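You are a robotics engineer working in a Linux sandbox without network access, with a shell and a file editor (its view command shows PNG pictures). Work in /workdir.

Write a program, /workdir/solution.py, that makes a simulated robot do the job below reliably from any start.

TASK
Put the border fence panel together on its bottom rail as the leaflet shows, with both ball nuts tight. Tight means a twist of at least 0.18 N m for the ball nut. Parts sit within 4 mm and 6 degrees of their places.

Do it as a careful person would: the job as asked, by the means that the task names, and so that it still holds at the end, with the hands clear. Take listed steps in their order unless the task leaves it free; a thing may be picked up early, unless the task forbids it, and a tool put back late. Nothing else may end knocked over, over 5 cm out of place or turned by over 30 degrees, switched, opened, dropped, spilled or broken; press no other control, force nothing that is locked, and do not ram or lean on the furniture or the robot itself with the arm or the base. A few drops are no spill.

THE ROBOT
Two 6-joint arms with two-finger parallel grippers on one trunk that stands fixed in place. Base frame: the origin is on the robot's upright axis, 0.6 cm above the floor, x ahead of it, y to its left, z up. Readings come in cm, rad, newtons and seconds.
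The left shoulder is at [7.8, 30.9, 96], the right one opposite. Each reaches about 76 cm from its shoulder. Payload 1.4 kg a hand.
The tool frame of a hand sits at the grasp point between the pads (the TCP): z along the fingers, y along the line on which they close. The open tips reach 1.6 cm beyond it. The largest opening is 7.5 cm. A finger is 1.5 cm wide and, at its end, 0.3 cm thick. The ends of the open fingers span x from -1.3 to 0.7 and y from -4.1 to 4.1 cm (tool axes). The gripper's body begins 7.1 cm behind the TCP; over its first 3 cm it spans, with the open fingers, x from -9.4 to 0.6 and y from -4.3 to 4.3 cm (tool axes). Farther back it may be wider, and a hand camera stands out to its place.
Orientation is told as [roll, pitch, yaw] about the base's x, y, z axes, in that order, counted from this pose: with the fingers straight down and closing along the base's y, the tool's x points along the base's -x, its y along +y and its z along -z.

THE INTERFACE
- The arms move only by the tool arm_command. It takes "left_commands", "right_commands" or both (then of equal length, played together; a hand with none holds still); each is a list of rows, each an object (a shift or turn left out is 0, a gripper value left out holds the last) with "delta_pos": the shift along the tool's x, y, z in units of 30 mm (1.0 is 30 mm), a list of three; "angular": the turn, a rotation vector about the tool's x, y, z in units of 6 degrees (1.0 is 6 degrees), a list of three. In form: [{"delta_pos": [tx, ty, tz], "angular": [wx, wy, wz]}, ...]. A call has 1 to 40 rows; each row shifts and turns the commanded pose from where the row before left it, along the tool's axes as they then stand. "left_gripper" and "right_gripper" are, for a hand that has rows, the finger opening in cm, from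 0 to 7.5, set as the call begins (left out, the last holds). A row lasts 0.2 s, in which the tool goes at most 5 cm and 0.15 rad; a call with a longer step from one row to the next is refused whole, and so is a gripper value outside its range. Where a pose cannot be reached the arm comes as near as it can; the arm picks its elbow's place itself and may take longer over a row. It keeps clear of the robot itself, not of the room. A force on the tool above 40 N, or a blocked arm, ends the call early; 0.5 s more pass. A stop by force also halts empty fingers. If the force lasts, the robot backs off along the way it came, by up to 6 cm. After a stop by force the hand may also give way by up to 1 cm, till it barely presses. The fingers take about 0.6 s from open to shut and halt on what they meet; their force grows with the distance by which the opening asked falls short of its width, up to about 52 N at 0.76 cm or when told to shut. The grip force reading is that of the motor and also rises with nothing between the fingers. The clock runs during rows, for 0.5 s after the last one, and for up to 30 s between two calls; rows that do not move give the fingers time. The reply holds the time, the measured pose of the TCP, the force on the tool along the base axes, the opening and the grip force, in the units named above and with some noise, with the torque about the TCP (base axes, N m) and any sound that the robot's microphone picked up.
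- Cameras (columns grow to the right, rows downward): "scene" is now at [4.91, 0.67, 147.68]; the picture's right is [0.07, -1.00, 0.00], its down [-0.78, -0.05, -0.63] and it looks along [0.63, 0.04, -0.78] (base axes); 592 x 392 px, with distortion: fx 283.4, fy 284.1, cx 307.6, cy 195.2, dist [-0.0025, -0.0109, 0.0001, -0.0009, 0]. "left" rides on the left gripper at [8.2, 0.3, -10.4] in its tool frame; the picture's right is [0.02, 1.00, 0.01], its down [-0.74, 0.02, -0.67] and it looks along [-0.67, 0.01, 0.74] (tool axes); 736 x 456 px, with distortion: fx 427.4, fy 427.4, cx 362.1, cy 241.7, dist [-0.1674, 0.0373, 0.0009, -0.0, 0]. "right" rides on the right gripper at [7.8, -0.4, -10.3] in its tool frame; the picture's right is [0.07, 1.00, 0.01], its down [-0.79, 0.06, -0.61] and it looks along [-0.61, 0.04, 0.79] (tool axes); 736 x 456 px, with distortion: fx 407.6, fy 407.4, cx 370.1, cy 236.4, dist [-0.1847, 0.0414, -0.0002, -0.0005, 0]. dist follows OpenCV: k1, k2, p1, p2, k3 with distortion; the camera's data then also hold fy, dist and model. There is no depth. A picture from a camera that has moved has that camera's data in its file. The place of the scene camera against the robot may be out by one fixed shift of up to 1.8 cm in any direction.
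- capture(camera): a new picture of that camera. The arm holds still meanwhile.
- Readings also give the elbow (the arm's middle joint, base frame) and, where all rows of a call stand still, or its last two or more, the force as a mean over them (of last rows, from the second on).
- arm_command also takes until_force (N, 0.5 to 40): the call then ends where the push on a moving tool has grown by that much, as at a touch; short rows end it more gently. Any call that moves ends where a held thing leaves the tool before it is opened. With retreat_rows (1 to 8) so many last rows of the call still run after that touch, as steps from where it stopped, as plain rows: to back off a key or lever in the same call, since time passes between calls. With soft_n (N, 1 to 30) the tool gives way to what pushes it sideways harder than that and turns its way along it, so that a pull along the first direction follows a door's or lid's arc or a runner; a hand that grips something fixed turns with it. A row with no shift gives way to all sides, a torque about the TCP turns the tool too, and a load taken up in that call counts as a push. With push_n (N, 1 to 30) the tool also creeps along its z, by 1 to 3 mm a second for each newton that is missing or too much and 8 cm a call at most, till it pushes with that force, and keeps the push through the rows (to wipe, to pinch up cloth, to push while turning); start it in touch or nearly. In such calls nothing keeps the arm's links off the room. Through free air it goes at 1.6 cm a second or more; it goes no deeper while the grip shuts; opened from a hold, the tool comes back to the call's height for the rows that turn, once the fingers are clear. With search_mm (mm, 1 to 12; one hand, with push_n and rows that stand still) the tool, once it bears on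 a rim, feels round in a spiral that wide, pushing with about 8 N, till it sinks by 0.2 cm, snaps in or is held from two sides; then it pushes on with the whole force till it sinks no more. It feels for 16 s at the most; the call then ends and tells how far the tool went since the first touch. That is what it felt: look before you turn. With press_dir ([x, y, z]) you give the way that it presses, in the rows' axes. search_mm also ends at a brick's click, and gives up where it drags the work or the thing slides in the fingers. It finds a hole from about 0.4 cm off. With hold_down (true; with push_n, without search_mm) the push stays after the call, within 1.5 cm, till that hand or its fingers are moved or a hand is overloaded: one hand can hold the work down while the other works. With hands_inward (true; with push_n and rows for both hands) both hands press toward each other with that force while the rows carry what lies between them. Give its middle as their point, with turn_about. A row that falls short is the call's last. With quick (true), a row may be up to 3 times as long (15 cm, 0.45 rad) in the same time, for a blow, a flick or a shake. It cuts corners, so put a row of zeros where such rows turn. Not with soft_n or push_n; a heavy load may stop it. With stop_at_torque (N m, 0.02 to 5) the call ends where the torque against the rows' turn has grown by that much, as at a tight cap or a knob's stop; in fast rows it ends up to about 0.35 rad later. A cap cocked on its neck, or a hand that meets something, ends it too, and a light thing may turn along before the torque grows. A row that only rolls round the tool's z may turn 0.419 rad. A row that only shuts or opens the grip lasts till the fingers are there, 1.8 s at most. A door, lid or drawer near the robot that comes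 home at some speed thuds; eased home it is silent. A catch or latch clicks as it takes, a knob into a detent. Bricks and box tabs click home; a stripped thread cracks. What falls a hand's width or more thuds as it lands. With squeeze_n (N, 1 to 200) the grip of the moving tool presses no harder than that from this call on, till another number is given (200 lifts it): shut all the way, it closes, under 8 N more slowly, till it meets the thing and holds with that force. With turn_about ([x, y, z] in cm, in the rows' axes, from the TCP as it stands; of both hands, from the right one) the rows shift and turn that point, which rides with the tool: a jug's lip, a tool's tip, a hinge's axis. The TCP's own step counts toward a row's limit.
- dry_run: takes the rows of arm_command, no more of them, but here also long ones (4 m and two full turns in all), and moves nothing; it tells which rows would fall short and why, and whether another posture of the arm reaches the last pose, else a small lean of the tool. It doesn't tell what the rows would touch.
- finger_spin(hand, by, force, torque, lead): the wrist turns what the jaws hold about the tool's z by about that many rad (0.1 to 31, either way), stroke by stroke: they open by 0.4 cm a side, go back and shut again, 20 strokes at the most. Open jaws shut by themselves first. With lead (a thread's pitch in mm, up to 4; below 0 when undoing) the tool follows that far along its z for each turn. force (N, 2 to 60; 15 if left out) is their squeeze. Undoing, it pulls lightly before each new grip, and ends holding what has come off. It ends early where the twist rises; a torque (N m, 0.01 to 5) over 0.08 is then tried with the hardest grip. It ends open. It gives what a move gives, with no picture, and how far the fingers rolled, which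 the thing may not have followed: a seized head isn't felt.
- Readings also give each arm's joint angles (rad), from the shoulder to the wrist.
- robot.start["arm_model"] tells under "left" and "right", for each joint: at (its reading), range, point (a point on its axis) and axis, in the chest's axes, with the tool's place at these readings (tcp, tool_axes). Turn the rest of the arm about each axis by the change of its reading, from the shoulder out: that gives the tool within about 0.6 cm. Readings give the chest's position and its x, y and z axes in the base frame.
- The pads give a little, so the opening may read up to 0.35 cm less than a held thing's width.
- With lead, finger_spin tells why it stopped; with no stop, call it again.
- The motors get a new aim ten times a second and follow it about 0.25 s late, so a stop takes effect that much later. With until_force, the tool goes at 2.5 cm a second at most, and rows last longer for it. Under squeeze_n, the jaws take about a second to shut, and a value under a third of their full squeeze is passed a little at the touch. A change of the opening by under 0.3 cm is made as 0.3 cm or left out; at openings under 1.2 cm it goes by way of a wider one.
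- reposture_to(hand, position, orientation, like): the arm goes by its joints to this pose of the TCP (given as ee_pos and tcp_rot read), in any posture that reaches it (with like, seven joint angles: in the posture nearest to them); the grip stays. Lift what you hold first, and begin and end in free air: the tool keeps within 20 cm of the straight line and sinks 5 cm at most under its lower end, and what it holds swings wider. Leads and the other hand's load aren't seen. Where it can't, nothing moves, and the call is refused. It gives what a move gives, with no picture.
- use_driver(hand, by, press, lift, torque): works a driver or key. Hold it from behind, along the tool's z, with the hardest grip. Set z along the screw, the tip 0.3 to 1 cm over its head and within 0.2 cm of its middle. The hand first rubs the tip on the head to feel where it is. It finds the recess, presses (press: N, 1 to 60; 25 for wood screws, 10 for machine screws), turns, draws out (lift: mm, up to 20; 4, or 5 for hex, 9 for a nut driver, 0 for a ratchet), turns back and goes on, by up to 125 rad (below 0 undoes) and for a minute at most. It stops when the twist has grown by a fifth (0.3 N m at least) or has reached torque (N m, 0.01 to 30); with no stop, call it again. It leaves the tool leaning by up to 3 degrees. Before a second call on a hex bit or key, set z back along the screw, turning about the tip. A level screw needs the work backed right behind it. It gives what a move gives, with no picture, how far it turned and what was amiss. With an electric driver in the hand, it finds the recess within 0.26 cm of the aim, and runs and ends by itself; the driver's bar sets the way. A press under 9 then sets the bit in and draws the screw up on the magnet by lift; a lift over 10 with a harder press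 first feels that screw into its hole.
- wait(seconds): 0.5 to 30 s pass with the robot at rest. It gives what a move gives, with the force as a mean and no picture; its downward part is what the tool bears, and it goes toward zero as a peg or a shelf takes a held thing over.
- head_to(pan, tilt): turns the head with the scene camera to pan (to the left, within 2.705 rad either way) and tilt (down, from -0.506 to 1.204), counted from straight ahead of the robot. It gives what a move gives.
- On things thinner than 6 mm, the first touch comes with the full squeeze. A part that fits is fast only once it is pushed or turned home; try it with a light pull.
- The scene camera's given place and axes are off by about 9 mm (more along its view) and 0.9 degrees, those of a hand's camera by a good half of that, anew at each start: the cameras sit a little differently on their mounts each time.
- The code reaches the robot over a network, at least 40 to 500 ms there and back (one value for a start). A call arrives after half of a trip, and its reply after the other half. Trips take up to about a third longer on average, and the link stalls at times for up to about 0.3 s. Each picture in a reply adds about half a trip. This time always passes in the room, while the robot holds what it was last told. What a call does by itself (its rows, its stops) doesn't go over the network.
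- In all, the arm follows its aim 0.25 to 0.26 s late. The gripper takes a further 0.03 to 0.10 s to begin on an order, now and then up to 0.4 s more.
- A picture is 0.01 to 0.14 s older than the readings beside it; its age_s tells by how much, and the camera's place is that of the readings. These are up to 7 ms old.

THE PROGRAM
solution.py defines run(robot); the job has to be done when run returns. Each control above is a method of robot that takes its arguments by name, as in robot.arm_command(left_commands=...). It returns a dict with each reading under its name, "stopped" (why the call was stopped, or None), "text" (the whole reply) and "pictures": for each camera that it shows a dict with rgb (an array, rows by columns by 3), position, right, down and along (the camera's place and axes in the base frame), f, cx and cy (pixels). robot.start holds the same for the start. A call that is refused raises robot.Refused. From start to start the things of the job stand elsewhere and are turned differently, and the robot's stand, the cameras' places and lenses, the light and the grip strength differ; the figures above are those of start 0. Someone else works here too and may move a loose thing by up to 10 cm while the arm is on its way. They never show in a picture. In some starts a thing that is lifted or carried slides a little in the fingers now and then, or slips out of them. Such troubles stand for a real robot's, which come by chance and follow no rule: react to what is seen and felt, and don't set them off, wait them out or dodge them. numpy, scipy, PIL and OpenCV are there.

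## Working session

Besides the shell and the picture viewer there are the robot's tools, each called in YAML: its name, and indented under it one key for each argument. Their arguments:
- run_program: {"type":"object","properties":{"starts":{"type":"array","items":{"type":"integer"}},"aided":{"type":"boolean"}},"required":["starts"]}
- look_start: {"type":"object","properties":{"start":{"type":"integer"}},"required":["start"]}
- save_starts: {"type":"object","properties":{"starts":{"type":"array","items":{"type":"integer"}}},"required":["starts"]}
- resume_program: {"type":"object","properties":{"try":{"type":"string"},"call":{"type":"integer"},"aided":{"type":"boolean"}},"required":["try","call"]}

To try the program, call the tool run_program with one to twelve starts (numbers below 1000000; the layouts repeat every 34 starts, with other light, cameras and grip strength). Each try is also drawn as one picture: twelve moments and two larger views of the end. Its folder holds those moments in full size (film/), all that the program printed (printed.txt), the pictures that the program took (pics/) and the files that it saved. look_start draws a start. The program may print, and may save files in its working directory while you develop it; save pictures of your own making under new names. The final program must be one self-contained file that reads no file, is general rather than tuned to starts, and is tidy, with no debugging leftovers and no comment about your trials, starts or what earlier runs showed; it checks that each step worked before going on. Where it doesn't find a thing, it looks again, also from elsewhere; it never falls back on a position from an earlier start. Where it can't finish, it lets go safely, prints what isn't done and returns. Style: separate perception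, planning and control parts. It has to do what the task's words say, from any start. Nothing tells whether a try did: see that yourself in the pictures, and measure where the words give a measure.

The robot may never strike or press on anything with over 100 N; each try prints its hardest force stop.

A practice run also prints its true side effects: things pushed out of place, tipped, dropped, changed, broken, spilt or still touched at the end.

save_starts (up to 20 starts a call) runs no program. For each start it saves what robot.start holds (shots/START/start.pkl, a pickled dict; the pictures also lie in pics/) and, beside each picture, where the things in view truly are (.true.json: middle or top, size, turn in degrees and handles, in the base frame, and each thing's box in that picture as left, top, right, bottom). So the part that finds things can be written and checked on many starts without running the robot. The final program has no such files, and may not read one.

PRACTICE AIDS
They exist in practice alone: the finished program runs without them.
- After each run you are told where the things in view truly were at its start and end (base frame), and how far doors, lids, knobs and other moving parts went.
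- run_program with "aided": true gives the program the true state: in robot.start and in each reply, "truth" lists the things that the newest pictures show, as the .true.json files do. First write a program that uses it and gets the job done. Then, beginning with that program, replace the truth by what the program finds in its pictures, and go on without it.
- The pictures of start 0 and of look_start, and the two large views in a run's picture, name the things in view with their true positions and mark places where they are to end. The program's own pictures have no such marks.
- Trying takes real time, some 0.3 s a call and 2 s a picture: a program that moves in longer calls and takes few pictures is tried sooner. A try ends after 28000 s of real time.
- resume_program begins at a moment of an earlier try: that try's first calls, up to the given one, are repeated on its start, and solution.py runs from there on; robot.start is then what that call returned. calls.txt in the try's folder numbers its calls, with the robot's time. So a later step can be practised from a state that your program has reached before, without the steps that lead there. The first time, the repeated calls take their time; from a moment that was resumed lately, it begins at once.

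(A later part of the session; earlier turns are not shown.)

```bash
cd /workdir/dev; cat src/80_job.py; cat src/53_order.py
```

```text
# =============================================================================
# Control: the job
# =============================================================================

MOST_STEPS = 130
TROUBLES = (Setback, ArithmeticError, LookupError, ValueError)


class Job:
    def __init__(self, robot):
        self.robot, self.world = robot, World()
        self.part, self.bound_for, self.tries_in_grip = None, (), 0
        self.idle_steps, self.may_skip = 0, False

    def start_afresh(self):
        """Forgets all but what the arms were last told."""
        start, former, self.world = self.robot.start, self.world.arms, World()
        for name in SIDES:
            arm = self.world.arms[name] = Arm(self.world, name, start, start["pictures"][name])
            arm.command = former.get(name, arm).command
        self.driver = Driver(self.robot, self.world)
        self.eyes = Eyes(self.robot, self.world, self.driver)
        self.hands = Hands(self.world, self.driver, self.eyes)
        self.driver.call("wait", seconds=0.5)

    def get_bearings(self):
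        """Draws the arms in and aside, and finds the fixtures, turning the head if it must."""
        for arm in self.world.arms.values():
            drawn_in = np.r_[arm.joints[0], PARKED[1:]]
            self.driver.follow(arm, np.r_[np.linspace(arm.joints, drawn_in, 8), np.linspace(drawn_in, parked(arm), 14)])
        self.driver.call("wait", seconds=0.5)
        pan, tilt = self.robot.start["head pan, tilt"]
        for aside in (0.3, -0.3, 0):
            scene = self.eyes.overview()
            if not self.world.missing(*FIXTURES):
                return scene
            self.driver.call("head_to", pan=pan + aside, tilt=tilt)
            self.world.head = None
        raise Setback("the bottom rail, the boards and the leaflet are not all to be seen")

    def calibrate(self, arm):
        """Learns the errors of an arm and its camera from views of the rail and of its own fingers."""
        world = self.world
        self.hands.park(world.other(arm))
        self.eyes.glance(arm, arm)
        for distances in ((28, 38), (20, 30), (18, 28)):
            last = unit(arm.camera.pose[:3, 3] - world.rail.centre)
            views = views_of_part(world, arm, world.rail, distances, lambda way: (way @ last < 0.88) & (way[:, 2] > 0.55))
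            if self.hands.go_to_any(arm, views):
                self.eyes.glance(arm, world.rail, arm)

    def search(self, scene, most_views):
        """Looks round with the hands, and in between with the head, till the kit is complete."""
        world = self.world
        search, vain_views = Search(world, scene, world.clue), 0
        for _ in range(most_views):
            if not world.missing(*LOOSE_KINDS):
                break
            vain_views += not world.unsure
            if vain_views % 5 == 2 or len(world.of_kind(*BARS)) < 6 and vain_views < 2:
                self.overlook()
                vain_views += 1
            arm, views = search.next_views()
            if self.hands.go_to_any(arm, views):
                self.eyes.look(arm)
                search.note_view(arm)
            else:
                self.hands.park(world.other(arm))
        world.clue = None

    def overlook(self):
        for arm in self.world.arms.values():
            self.hands.park(arm)
        return self.eyes.overview()

    def has_rail_moved(self):
        before = self.world.rail.centre
        self.overlook()
        return norm(self.world.rail.centre - before) > 0.5

    def prepare(self):
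        self.start_afresh()
        scene = self.get_bearings()
        for arm in self.world.arms.values():
            self.calibrate(arm)
        if self.has_rail_moved():
            raise Setback("the bottom rail was moved while the arms took their bearings from it")
        self.attempt(functools.partial(self.search, scene, 25))
        return True

    def recover(self):
        """After a setback: lets an empty hand open, and takes the hands up from the work.
        If a hand has missed the bottom rail, either that or the hand is not where it was thought to be."""
        part = self.world.load
        if part and self.hands.has_load(part.parent):
            self.driver.glide(part.parent, shift(z=2) @ part.parent.pose)
        elif part:
            self.world.lose(part)
            self.driver.grip(part.parent, part.kind.width + 1.5)
            self.hands.withdraw(part.parent, part.kind)
        arm, self.eyes.puzzled_arm = self.eyes.puzzled_arm, None
        if arm and not self.has_rail_moved():
            arm.foot.loosen(FOOT_SPREAD)
            self.calibrate(arm)

    def take_stock(self):
        """Looks for what has been moved or lost, and notes what has been found in its seat."""
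        world = self.world
        self.eyes.overview()
        if world.clue is not None:
            self.search(self.overlook(), 12)
        for part, seat in itertools.product(world.parts, open_seats(world)):
            if part.is_loose and part.kind is seat.kind and part.certainty == SURE and seat.misfit(part) < 0.8:
                part.seat = seat
                part.ride_on(world.rail)

    def look_again(self):
        """With no move in sight: searches for what is missing, and gives what is wanted next a new look and a new chance."""
        world = self.world
        self.search(self.overlook(), 15)
        for part in world.of_kind(*(seat.kind for seat in ready_steps(world)[0])):
            if part.is_loose and part in world.parts:
                part.setbacks = min(part.setbacks, MOST_SETBACKS / 2)
                self.hands.inspect(part, world.nearest_arm(part.centre), anew=True)

    def carry_out(self, move):
        log('MOVE' + ' SHOVE' * move.is_shove, move.part.kind.name, move.arm.name, move.part.centre, 'cost %.1f' % move.cost, 'hold', move.hold[:3, 3], 'tilt %.0f' % (np.arccos(-move.hold[2, 2]) / DEG), 'open %.1f' % move.opening, move.target.seat.x if move.target.seat else move.target.pose[:3, 3])
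        self.part, self.bound_for = move.part, move.seats
        self.tries_in_grip = (self.tries_in_grip + 1) * move.part.is_held
        move.part.setbacks += 0.25 * (not move.target.seat)
        if move.part.is_held:
            if move.target.seat and move.target.seat not in ready_steps(self.world)[0]:
                print(f"Fitting the {move.part.kind.name} ahead of its turn, as what is due cannot be got at yet.")
            self.hands.put(move)
        elif move.is_shove:
            self.hands.shove(move)
        else:
            self.hands.pick(move)

    def move_for_load(self):
        """A small part that will not go on is put down, to be taken in a new grip."""
        world, part = self.world, self.world.load
        needs_new_grip = part.kind in SMALL_KINDS and self.tries_in_grip >= 2
        seats = [seat for seat in self.bound_for if is_ready(world, seat) and part.setbacks < MOST_SETBACKS]
        return needs_new_grip and MovePlanner(world, part).plan([]) or seat_or_put_aside(world, seats, part)

    def step(self):
        """Does what is due next. Tells whether anything is left that can be done."""
        world, self.part = self.world, None
        if world.load:
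            move = self.move_for_load()
        else:
            self.take_stock()
            self.part = next(iter(slack_nuts(world)), None)
            if self.part and self.part.setbacks < MOST_SETBACKS:
                self.hands.tighten(self.part)
                return True
            if not open_seats(world):
                return not self.passes_inspection()
            self.may_skip |= self.idle_steps > 1
            move = next_move(world, self.may_skip)
        self.idle_steps = 0 if move else self.idle_steps + 1
        if move:
            self.carry_out(move)
        elif not world.load:
            self.look_again()
        return self.idle_steps < 4

    def passes_inspection(self):
        """Looks at the finished panel with both hands. Tells whether every part is still in its seat."""
        for arm in self.world.arms.values():
            self.hands.park(self.world.other(arm))
            if self.hands.go_to_any(arm, views_of_part(self.world, arm, self.world.of_kind(TOP_RAIL)[0], (26, 40))):
                self.eyes.look(arm)
        return not open_seats(self.world)

    def attempt(self, action):
        """Gives what the action gives, or None after a setback, from which it recovers."""
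        try:
            return action()
        except TROUBLES as setback:
            print(f"Setback: {setback}.")
            log('SETBACK', setback if isinstance(setback, Setback) else __import__('traceback').format_exc())
            if self.part:
                self.part.setbacks += 1
            with contextlib.suppress(*TROUBLES):
                self.recover()
        return None

    def work(self):
        if any(self.attempt(self.prepare) for _ in range(3)):
            for _ in range(MOST_STEPS):
                if self.attempt(self.step) is False:
                    break

    def stand_clear(self):
        """Puts down what is still held, and takes the arms away."""
        if self.world.load:
            self.attempt(functools.partial(self.hands.give_up_load, self.world.load.parent))
        for arm in 2 * list(self.world.arms.values()):
            self.attempt(functools.partial(self.hands.park, arm))

    def report(self):
        undone = [f"the {seat.kind.name} at {seat.x:+.0f} cm is not in place" for seat in open_seats(self.world)]
        undone += [f"the ball nut at {nut.seat.x:+.0f} cm is not tight" for nut in slack_nuts(self.world)]
        print(f"Not done: {'; '.join(undone)}." if undone else "The panel is together and both ball nuts are tight.")


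def run(robot):
    job = Job(robot)
    try:
        job.work()
    finally:
        job.stand_clear()
        job.report()


# =============================================================================
# Planning: what to do next
# =============================================================================

MOST_SETBACKS = 7


def open_seats(world):
    taken = [part.seat for part in world.parts]
    return [seat for step in LEAFLET_STEPS for seat in step if seat not in taken]


def slack_nuts(world):
    return [nut for nut in world.of_kind(NUT) if nut.seat and not nut.is_tight]


def is_ready(world, seat):
    """Whether all is in place that cannot be fitted after this seat is filled."""
    waiting = open_seats(world)
    if seat.kind is POST:
        return not any(other.kind is SHOE and abs(other.x - seat.x) < 6 for other in waiting)
    if seat.kind in (SHOE, *BARS):
        return seat is next(other for other in waiting if other.x == seat.x)
    return waiting[0].kind is seat.kind


def plan_for(world, seats, parts):
    """The best move of one of the parts toward one of the seats."""
    planners = [MovePlanner(world, part) for part in parts if any(part.kind is seat.kind for seat in seats)]
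    for direct_only, seat in itertools.product((True, False), seats):
        move = cheapest(planner.plan(seat.stations(world), direct_only) for planner in planners if planner.kind is seat.kind)
        if move and (move.cost < EASY_MOVE or not direct_only):
            move.seats = seats
            return move
    return None


def ready_steps(world):
    """The leaflet's steps, each cut down to the seats that can be filled now."""
    steps = [[seat for seat in step if seat in open_seats(world) and is_ready(world, seat)] for step in LEAFLET_STEPS]
    return [seats for seats in steps if seats]


def seat_or_put_aside(world, seats, part):
    return plan_for(world, seats, [part]) or MovePlanner(world, part).plan([])


def clear_the_way(world, wanted, loose, cost):
    """A move that puts aside something which keeps the hands from a wanted part, or makes its move cost so much."""
    for part in wanted if cost > HARD_GRASP else []:
        hindered = min(MovePlanner(world, part).grasp_cost, cost)
        near = [other for other in loose if other.kind not in (part.kind, PLAIN, TWISTED) and hindered > HARD_GRASP - 1
                and norm((other.centre - part.centre)[:2]) < (35 if other.kind is POST else 18)]
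        for blockers in [*itertools.combinations(near, 1), *itertools.combinations(near, 2)][:8]:
            planner = MovePlanner(world, part, blockers)
            if planner.grasp_cost < hindered - 2.5 or (np.isinf(hindered) and planner.by_shoving()):
                move = cheapest(MovePlanner(world, blocker).plan([]) for blocker in blockers)
                if move:
                    return move
    return None


def bring_forward(world, loose):
    """A move that rescues a small part which the panel is going to shut in."""
    panel = [seat for seat in open_seats(world) if seat.kind not in SMALL_KINDS]
    gone = [part for part in loose if part.kind not in SMALL_KINDS]
    for part in loose:
        if part.kind in (NUT, FINIAL) and part.setbacks < MOST_SETBACKS / 2:
            later = MovePlanner(world, part, gone, panel).grasp_cost
            if later > EASY_MOVE and later > MovePlanner(world, part, gone).grasp_cost + 1 or later == np.inf:
                move = MovePlanner(world, part).plan([])
                if move:
                    return move
    return None


def move_for_step(world, seats, loose):
    wanted = [part for part in loose if any(part.kind is seat.kind for seat in seats)]
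    move = plan_for(world, seats, wanted)
    return clear_the_way(world, wanted, loose, move.cost if move else np.inf) or move


def choose_foot(world, picket):
    """Of a fallen picket, that end counts as its foot which makes it easier to fit."""
    stations, costs = [each for seat in open_seats(world) if seat.kind is picket.kind for each in seat.stations(world)], []
    for _ in range(2):
        picket.swap_ends()
        costs.append(getattr(MovePlanner(world, picket).plan(stations), "cost", np.inf))
    if costs[0] < costs[1]:
        picket.swap_ends()


def next_move(world, may_skip):
    """The next move for an empty hand, or None. A later step of the leaflet is taken up only if skipping is allowed."""
    loose = [part for part in world.parts if part.is_loose and part.certainty == SURE and part.setbacks < MOST_SETBACKS]
    for part in loose:
        if part.kind in (PLAIN, TWISTED) and lean(part.pose) > 1:
            choose_foot(world, part)
    steps = ready_steps(world)
    move = cheapest(seat_or_put_aside(world, steps[0], part) for part in loose if world.is_on_panel(part.centre))
    for seats in steps[:None if may_skip else 1]:
        move = move or (seats[0].kind in BARS and bring_forward(world, loose)) or move_for_step(world, seats, loose)
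    return move
```

```bash
cd /workdir/dev; cat src/70_skills.py
```

```text
# =============================================================================
# Control: skills
# =============================================================================

PARKED = np.array([0.9, -0.45, 0.15, 1.1, 0, 0])
ROUGH = (0.25, 0.25, 0.3, 0.03, 0.03, 0.03)
GRASPING = (0.13, 0.13, 0.13, 0.02, 0.02, 0.03)
MATING = (0.1, 0.1, 0.35, 0.02, 0.02, 0.035)
PLACING = (0.07, 0.07, 0.12, 0.03, 0.03, 0.025)
SLIP = (0.12, 0.01, 0.12, 0.004, 0.03, 0.004)
SETTLING = (0.1, 0.1, 0.2, 0.02, 0.02, 0.03)
NUDGE = (0.15, 0.15, 0.003, 0.0003, 0.0003, 0.01)
FULL_SQUEEZE, NUT_SQUEEZE = 200, 40
FIRM_TWIST = 0.25
SAME_WAY = np.cos(18 * DEG)


def parked(arm):
    return PARKED * (SIDES[arm.name], 1, 1, 1, 1, 1)


def first_in_reach(arm, tools, room=0.05):
    """The index of the first of these poses that leaves the joints this room, or else of that which leaves most."""
    return arm.joint_room(arm.solve(tools)).clip(max=room).argmax()


class Hands:
    """What the two arms can do with a part."""

    def __init__(self, world, driver, eyes):
        self.world, self.driver, self.eyes = world, driver, eyes

    def park(self, arm):
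        if np.abs(parked(arm) - arm.joints).max() > 0.05:
            self.driver.travel(arm, parked(arm))

    def go(self, arm, joints, opening=None):
        """Travels to the joint angles, sending the other arm away if that is in the way."""
        other = self.world.other(arm)
        if np.isfinite(joints).all():
            (centres, radii), (others, sizes) = arm.spheres(joints, arm.opening), other.spheres(other.joints, other.opening)
            if (cdist(centres, others) - radii[:, None] - sizes).min() < 9:
                self.park(other)
        try:
            self.driver.travel(arm, joints, opening)
        except Setback:
            self.park(other)
            self.driver.travel(arm, joints, opening)

    def go_to_any(self, arm, views):
        """Takes the hand, wide open unless it holds something, to the first of the view points that it can get to."""
        for joints in views[:3]:
            with contextlib.suppress(Setback):
                self.driver.travel(arm, joints, None if arm.load else FULL_OPENING)
                return True
        return False

    def inspect(self, part, arm, anew=False):
        """Looks at a part, from new view points if asked or if need be. Tells whether it is where it is thought to be."""
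        for looker in (None, arm, self.world.other(arm))[anew:]:
            if not looker or self.go_to_any(looker, views_of_part(self.world, looker, part, (18, 34))):
                if self.eyes.look(looker or arm, part)[part]:
                    return True
            if part not in self.world.parts:
                return False
        self.world.lose(part)
        return False

    def has_load(self, arm):
        width = arm.load.kind.width * self.world.size
        return 0.6 * width < arm.opening < 1.45 * width

    def check_grip(self, arm):
        if not self.has_load(arm):
            raise Setback(f"the {arm.load.kind.name} is not in the fingers")
        if arm.opening < arm.load.clamped_at - 0.12:
            self.world.clamp(arm, arm.load)

    def is_known(self, part, arm):
        """Whether earlier views and the things round a part tell well enough where it is from the hand."""
        return part in self.world.parts and np.trace(self.world.doubt(part, arm, part.centre)) < 0.25 ** 2

    def look_at(self, arm, part, *bases):
        """Tells whether a part is seen, or None if it is out of view. A small part must not have turned over."""
        axis = part.pose[:3, Z]
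        seen = self.eyes.look(arm, *bases, part)[part]
        if part.kind in SMALL_KINDS and part.pose[:3, Z] @ axis < SAME_WAY:
            raise Setback(f"the {part.kind.name} points another way")
        return seen

    def reach_for(self, arm, part, hold, opening):
        """Brings the open fingers round a part."""
        driver = self.driver
        for _ in range(3):
            expected = part.centre
            self.go(arm, arm.solve(standoff(part.kind, part.pose @ hold)), opening)
            seen = self.look_at(arm, part)
            if not (seen or seen is None and self.is_known(part, arm)):
                if part in self.world.parts:
                    self.inspect(part, arm)
                raise Setback(f"the {part.kind.name} is not to be seen where it was")
            if norm(part.centre - expected) < 0.8:
                break
        grasp = part.pose @ hold
        driver.settle(arm, standoff(part.kind, grasp), arm.pose[:3, 3], ROUGH, 3)
        driver.glide(arm, grasp)
        if driver.settle(arm, grasp, apply(arm.pose, (0, 0, 1)), GRASPING, 4) > 5:
            driver.glide(arm, standoff(part.kind, grasp))
            part.upset(0.5)
            raise Setback(f"the fingers do not get round the {part.kind.name}")

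    def pick(self, move):
        arm, part, driver = move.arm, move.part, self.driver
        self.reach_for(arm, part, move.hold, move.opening)
        source = Station(part.pose, lift_of(part.kind))
        driver.grip(arm, 0, squeeze_n=FULL_SQUEEZE)
        driver.relax(arm)
        self.world.seize(arm, part)
        self.check_grip(arm)
        if not self.lift(arm, source.rise):
            self.let_go(arm, source, move.opening)
            raise Setback(f"the {part.kind.name} does not come up")
        self.check_grip(arm)
        part.loosen(SLIP, arm.pose)
        if not self.recognise_load(arm):
            driver.glide(arm, source.pose @ move.hold, 0.25, free=False, until_force=14)
            self.let_go(arm, source, move.opening)
            self.inspect(part, arm, anew=True)
            raise Setback(f"the {part.kind.name} does not sit in the fingers as it should")

    def recognise_load(self, arm):
        """Tells whether the load is seen in the fingers. In doubt, the other hand has the last word."""
        part, axis, helper = arm.load, arm.load.pose[:3, Z], self.world.other(arm)
        seen = self.eyes.look(arm, part)[part]
        is_doubtful = seen is False or part.pose[:3, Z] @ axis < SAME_WAY
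        if is_doubtful and self.go_to_any(helper, views_of_part(self.world, helper, part, (18, 40))):
            return self.eyes.look(helper, part)[part] or seen
        return seen is not False

    def lift(self, arm, rise):
        """Raises the load, by stages if it comes out of a hole in which it may jam. Tells whether it came."""
        start, heights = arm.pose, [rise]
        if arm.load.kind in BARS:
            rises = rise + np.array([2.4, 1.2, 0])
            heights = [1.8, rises[first_in_reach(arm, shift(z=rises) @ start)]]
        for height in heights:
            self.driver.glide(arm, shift(z=height) @ start, free=height >= rise)
            log('   lift %.1f' % height, (arm.pose - start)[:3, 3], arm.force)
            if arm.pose[2, 3] - start[2, 3] < 0.85 * height - 1.1:
                self.driver.glide(arm, start, free=False)
                return False
        return True

    def shove(self, move):
        """Slides a part along the bench, with the fingertips behind it."""
        arm, part, driver = move.arm, move.part, self.driver
        run = np.r_[(move.target.pose - part.pose)[:2, 3], 0]
        self.reach_for(arm, part, move.hold, move.opening)
        if norm(part.point() + run - move.target.pose[:3, 3]) > 1:
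            raise Setback(f"the {part.kind.name} has been moved")
        end = shift(*run) @ part.pose @ move.hold
        reaches = np.arange(-norm(run), 2 * RAKE_GAP + 0.3, 0.35)
        tools = shift(*np.outer(unit(run), np.r_[reaches[0], reaches]) - 0.3 * UP[:, None]) @ end
        driver.press(arm, tools, apply(arm.pose, (0, 0, FINGERTIP)), -1.5 * UP)
        part.local = inverse(part.parent.pose) @ shift(*run) @ part.pose
        part.upset(0.8)
        driver.glide(arm, end)
        driver.glide(arm, standoff(part.kind, end))
        if not self.inspect(part, arm):
            raise Setback(f"the {part.kind.name} did not come along")

    def aim(self, mates, axes, height):
        """The tool pose that holds the carried part, with these axes against the rail, so high above where it mates."""
        part = mates[0].part
        place = pose((self.world.rail.pose @ axes)[:3, :3])
        points, targets = np.array([mate.point for mate in mates]), np.array([mate.there for mate in mates])
        if len(mates) > 1:
            run = targets[-1] - targets[0]
            place = turn(Z, wrap(np.arctan2(run[1], run[0]) - heading(place), np.pi)) @ place
        place[:3, 3] = targets.mean(axis=0) + height * UP - apply(place, points.mean(axis=0) * self.world.size)
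        return place @ inverse(part.local)

    def watch(self, watcher, bases):
        """Looks at the load and at what it goes onto. Tells whether they may be where they are thought to be.
        A shoe lies loose on the rail and has its colour, so it counts as gone when it is missed twice."""
        seen = self.look_at(watcher, self.world.load, *bases)
        missed = [shoe for shoe in self.world.of_kind(SHOE) if shoe in bases and shoe.misses]
        if missed and missed[0].misses > 1:
            self.world.lose(missed[0])
        if not set(bases) <= set(self.world.parts):
            raise Setback("a fitted part has left its place")
        return seen is not False and not missed

    def confirm(self, arm, mates, limit):
        """Looks at the mates, with the other hand too if need be, till their gaps are well known."""
        bases = [mate.base for mate in mates]
        helper, watcher, is_seen = self.world.other(arm), arm, self.watch(arm, bases)
        if self.world.has_close_view(helper, mates[0].here + 0.5 * UP, [arm.load]):
            watcher, is_seen = helper, self.watch(helper, bases)
        for _ in range(1 + len(mates)):
            worst = max(mates, key=lambda mate: mate.doubt)
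            if is_seen and worst.doubt < limit or not self.go_to_any(helper, views_of_mate(self.world, helper, worst)):
                break
            watcher, is_seen = helper, self.watch(helper, bases)
        return watcher, bases

    def engage(self, arm, mates, axes):
        """Lowers the load till its mates have entered each other.
        A bar that is pressed deep into its hole swings in the fingers, and so seems to stand a little beside it."""
        driver, part = self.driver, arm.load
        span = max(abs(mate.point[0]) for mate in mates)
        tolerances = np.minimum(MATING, (1, 1, 1, 1, 1, 0.12 / (span + 1)))
        is_watched, (entry, play) = part.kind not in BARS, (0.1, 0.45) if part.kind is NUT else (0.4, 0.9)

        def middle():
            return np.mean([mate.here for mate in mates], axis=0)

        def is_in():
            self.check_grip(arm)
            if is_watched:
                part.loosen(SLIP, arm.pose)
                self.watch(watcher, bases)
            gaps = np.array([mate.here - mate.there for mate in mates])
            log('   depth', *gaps, (arm.command - arm.joints - driver.trails[arm].lead(arm.joints, 0)) * 1e3)
            depth = -gaps[:, Z].max()
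            return depth > entry and norm(gaps[:, :2]).max() < play + np.clip(depth - 1, 0, 0.6) * (part.kind in BARS)

        for attempt in range(4):
            if attempt or is_watched or mates[0].doubt > 0.13:
                driver.glide(arm, self.aim(mates, axes, 0.9))
                watcher, bases = self.confirm(arm, mates, 0.1 / (1 + attempt))
                log('doubt', mates[0].doubt, rel_truth(part))
            if attempt and part.kind in (PLAIN, TWISTED) and norm((middle() - mates[0].there)[:2]) > 1.5:
                raise Setback(f"the {part.kind.name} has missed its shoe")
            if part.kind is POST:
                diagonal = self.world.rail.pose[:3, :2] @ (np.sign(mates[0].base_point[0]), -(-1) ** attempt) / 2 ** 0.5
                tools = corner_first(self.aim(mates, axes, 0), mates[0].there, diagonal)
                driver.glide(arm, tools[0])
                driver.settle(arm, tools[0], middle(), tolerances, 5)
                driver.press(arm, tools, middle(), np.outer(np.arange(len(tools)) > 6, 1.5 * diagonal)
                             - np.outer(np.arange(len(tools)) > 2, 2 * UP))
            else:
                driver.settle(arm, self.aim(mates, axes, 0.6), middle(), tolerances, 5)
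                driver.glide(arm, self.aim(mates, axes, -0.7), 0.3, free=False)
            if is_in():
                return
            tool = self.aim(mates, axes, -0.4)
            driver.press(arm, spiral(tool, middle(), 0.35, 0.3 / (span + 6)), middle(), -2.5 * UP)
            if is_in():
                return
            part.loosen(SLIP, arm.pose)
            self.world.rail.loosen(NUDGE)
        raise Setback(f"the {part.kind.name} does not go in")

    def let_go(self, arm, station, opening):
        part = arm.load
        self.driver.relax(arm)
        part.seat = station.seat
        part.ride_on(self.world.rail if part.seat else self.world.table)
        self.driver.grip(arm, max(opening, arm.opening + 1.0))
        if part.kind is SHOE or not part.seat:
            part.come_to_rest(station.pose)
        part.loosen(SETTLING)
        if part.seat:
            self.world.rail.loosen(NUDGE)
        self.withdraw(arm, part.kind)

    def withdraw(self, arm, kind):
        """Takes the open fingers off a part by the usual way or, where the joints do not allow that, straight up or back."""
        usual = standoff(kind, arm.pose)
        ways = np.array([usual, shift(z=3.5) @ arm.pose, arm.pose @ shift(z=-3.5), between(arm.pose, usual, 0.5)])
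        self.driver.glide(arm, ways[first_in_reach(arm, ways, -0.005)], 1.0)

    def bring(self, arm, tool):
        self.go(arm, arm.solve(tool))
        self.check_grip(arm)
        arm.load.loosen(SLIP, arm.pose)

    def set_down(self, arm, station):
        driver, part = self.driver, arm.load

        def tool(height):
            return shift(z=height) @ station.pose @ inverse(part.local)

        self.bring(arm, tool(station.rise))
        self.look_at(arm, part)
        driver.glide(arm, tool(0.6))
        driver.settle(arm, tool(0.5), part.centre, (0.4, 0.4, 0.25, 0.02, 0.02, 0.08), 4)
        driver.press(arm, tool(np.linspace(0.4, -0.1, 5)), part.centre, -0.5 * UP)

    def give_up_load(self, arm):
        """Puts the load aside or, if there is no room for that, lowers it onto whatever is below."""
        move = MovePlanner(self.world, arm.load).plan([])
        if move:
            self.set_down(arm, move.target)
        else:
            way = arm.solve(shift(z=-np.arange(0, arm.load.centre[Z] - self.world.bench, 0.5)) @ arm.pose)
            self.driver.follow(arm, way[np.logical_and.accumulate(arm.joint_room(way) > -0.02)], free=False, until_force=8)
        self.let_go(arm, Station(arm.load.pose, 0), 0)

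    def hover_over_hole(self, arm, mates, axes):
        """Holds a shoe just over its hole."""
        for _ in range(3):
            self.driver.glide(arm, self.aim(mates, axes, 0.8))
            self.confirm(arm, mates, 0.08)
            if self.driver.settle(arm, self.aim(mates, axes, 0.15), mates[0].here, PLACING) < 2.5:
                return
            arm.load.upset(0.5)
            arm.upset(0.5)
        raise Setback("the picket shoe does not come over its hole")

    def fit(self, arm, station):
        """Takes the load to its seat."""
        driver, part, seat = self.driver, arm.load, station.seat
        stages = stages_of(self.world, part, seat, station.pose)
        axes = inverse(self.world.rail.pose) @ station.pose
        heights = (4.0, 3.3) * (part.kind in BARS) + (2.5, 2.1, 1.7, 1.3)
        approaches = np.array([self.aim(stages[0], axes, height) for height in heights])
        self.bring(arm, approaches[first_in_reach(arm, approaches)])
        part.haunts.append(station.pose)
        if seat.kind in BARS:
            self.confirm(arm, stages[0], 0.1)
        if seat.kind is SHOE:
            self.hover_over_hole(arm, stages[0], axes)
            return
        for mates in stages:
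            self.engage(arm, mates, axes)
        if seat.kind is NUT:
            self.park(self.world.other(arm))
            driver.press(arm, swung(arm.pose, part.point(), UP, FIRST_TURNS), part.point(), -2 * UP)
        else:
            depth = self.world.on_rail(seat.x, seat.z)[2, 3] - mates[0].there[2]
            driver.glide(arm, self.aim(mates, axes, depth - 0.3), 0.4, free=False)

    def put(self, move):
        arm, part, seat = move.arm, move.part, move.target.seat
        if seat:
            self.fit(arm, move.target)
        else:
            self.set_down(arm, move.target)
        self.check_grip(arm)
        self.let_go(arm, move.target, move.opening)
        if not self.inspect(part, arm):
            raise Setback(f"the {part.kind.name} is not where it was put")
        log('PUT', part.kind.name, seat and (seat.x, round(seat.misfit(part), 2)), rel_truth(part))
        if seat and seat.misfit(part) > 1 and self.inspect(part, self.world.other(arm), anew=True) and seat.misfit(part) > 1:
            part.seat = None
            raise Setback(f"the {part.kind.name} does not sit right")
        part.setbacks *= not seat

    def turn_nut(self, nut, stroke, sense, rows):
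        """Makes one stroke, clockwise for a sense of 1, and feels after so many rows whether the nut stands firm.
        Gives the twist (N m) that it met at the end."""
        driver, arm, turned = self.driver, stroke.arm, 0
        way = arm.solve(shift(*nut.point(z=BALL_HEIGHT)) @ stroke.tools[::sense])
        way = way[arm.joint_room(way) > 0]
        if len(way) < 3 or not driver.follow(arm, way[norm(way - arm.joints).argmin()::-1]):
            raise Setback("the hand cannot swing round the ball nut")
        driver.grip(arm, 0, squeeze_n=NUT_SQUEEZE)
        for piece in np.array_split(way, len(way) // rows + 1):
            is_holding = arm.opening > 0.8 * NUT.width * nut.size and driver.follow(arm, piece, free=False)
            if not is_holding or sense * arm.moment[Z] > FIRM_TWIST + 0.1:
                break
            turned += STROKE_STEP * len(piece)
        strained = arm.moment[Z]
        driver.grip(arm, STROKE_OPENING)
        nut.correct([0, 0, -sense * THREAD_LEAD * turned, 0, 0, 0])
        nut.loosen([0.05, 0.05, 0.05, 0.01, 0.01, 0])
        log('   stroke %.2f' % turned, strained, arm.moment[Z], 'h %.2f' % nut.seat.height_of(nut), rel_truth(nut))
        return sense * (strained - arm.moment[Z])

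    def tighten(self, nut):
        """Runs a nut down its stud till it stands firm twice, with a twist well over the one asked for."""
        stroke, twists, firm = plan_stroke(self.world, nut), [], 0
        if not stroke:
            raise Setback("no hand can turn the ball nut")
        arm, heights = stroke.arm, [nut.seat.height_of(nut)]
        per_round = int(20 / (STROKE_STEP * len(stroke.tools))) + 1
        self.park(self.world.other(arm))
        self.reach_for(arm, nut, inverse(nut.pose) @ shift(*nut.point(z=BALL_HEIGHT)) @ stroke.entry, STROKE_OPENING)
        while firm < 2 and (len(heights) <= per_round or heights[-1] < heights[-1 - per_round] - 0.1):
            rows = 3 if firm or heights[-1] < 0.1 else 7 if heights[-1] < 0.35 else MOST_ROWS
            twists.append(self.turn_nut(nut, stroke, 1, rows))
            firm = sum(twist > FIRM_TWIST for twist in twists[-3:])
            self.eyes.glance(arm, self.world.rail, *self.world.of_kind(TOP_RAIL), nut)
            heights.append(nut.seat.height_of(nut))
        nut.is_tight = firm == 2 and heights[-1] < 0.3
        if firm == 2 and not nut.is_tight:
            for _ in heights:
                self.turn_nut(nut, stroke, -1, MOST_ROWS)
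            nut.seat = None
        self.leave_nut(arm, nut, stroke)
        if not nut.is_tight:
            self.inspect(nut, arm)
            raise Setback("the ball nut does not come tight")

    def leave_nut(self, arm, nut, stroke):
        ball = shift(*nut.point(z=BALL_HEIGHT))
        way = arm.solve(ball @ stroke.tools)
        first, last = (np.nanargmin(norm(way - joints)) for joints in (arm.joints, arm.solve(ball @ stroke.entry)))
        self.driver.follow(arm, way[np.linspace(first, last, abs(first - last) + 1).astype(int)])
        self.withdraw(arm, NUT)
```

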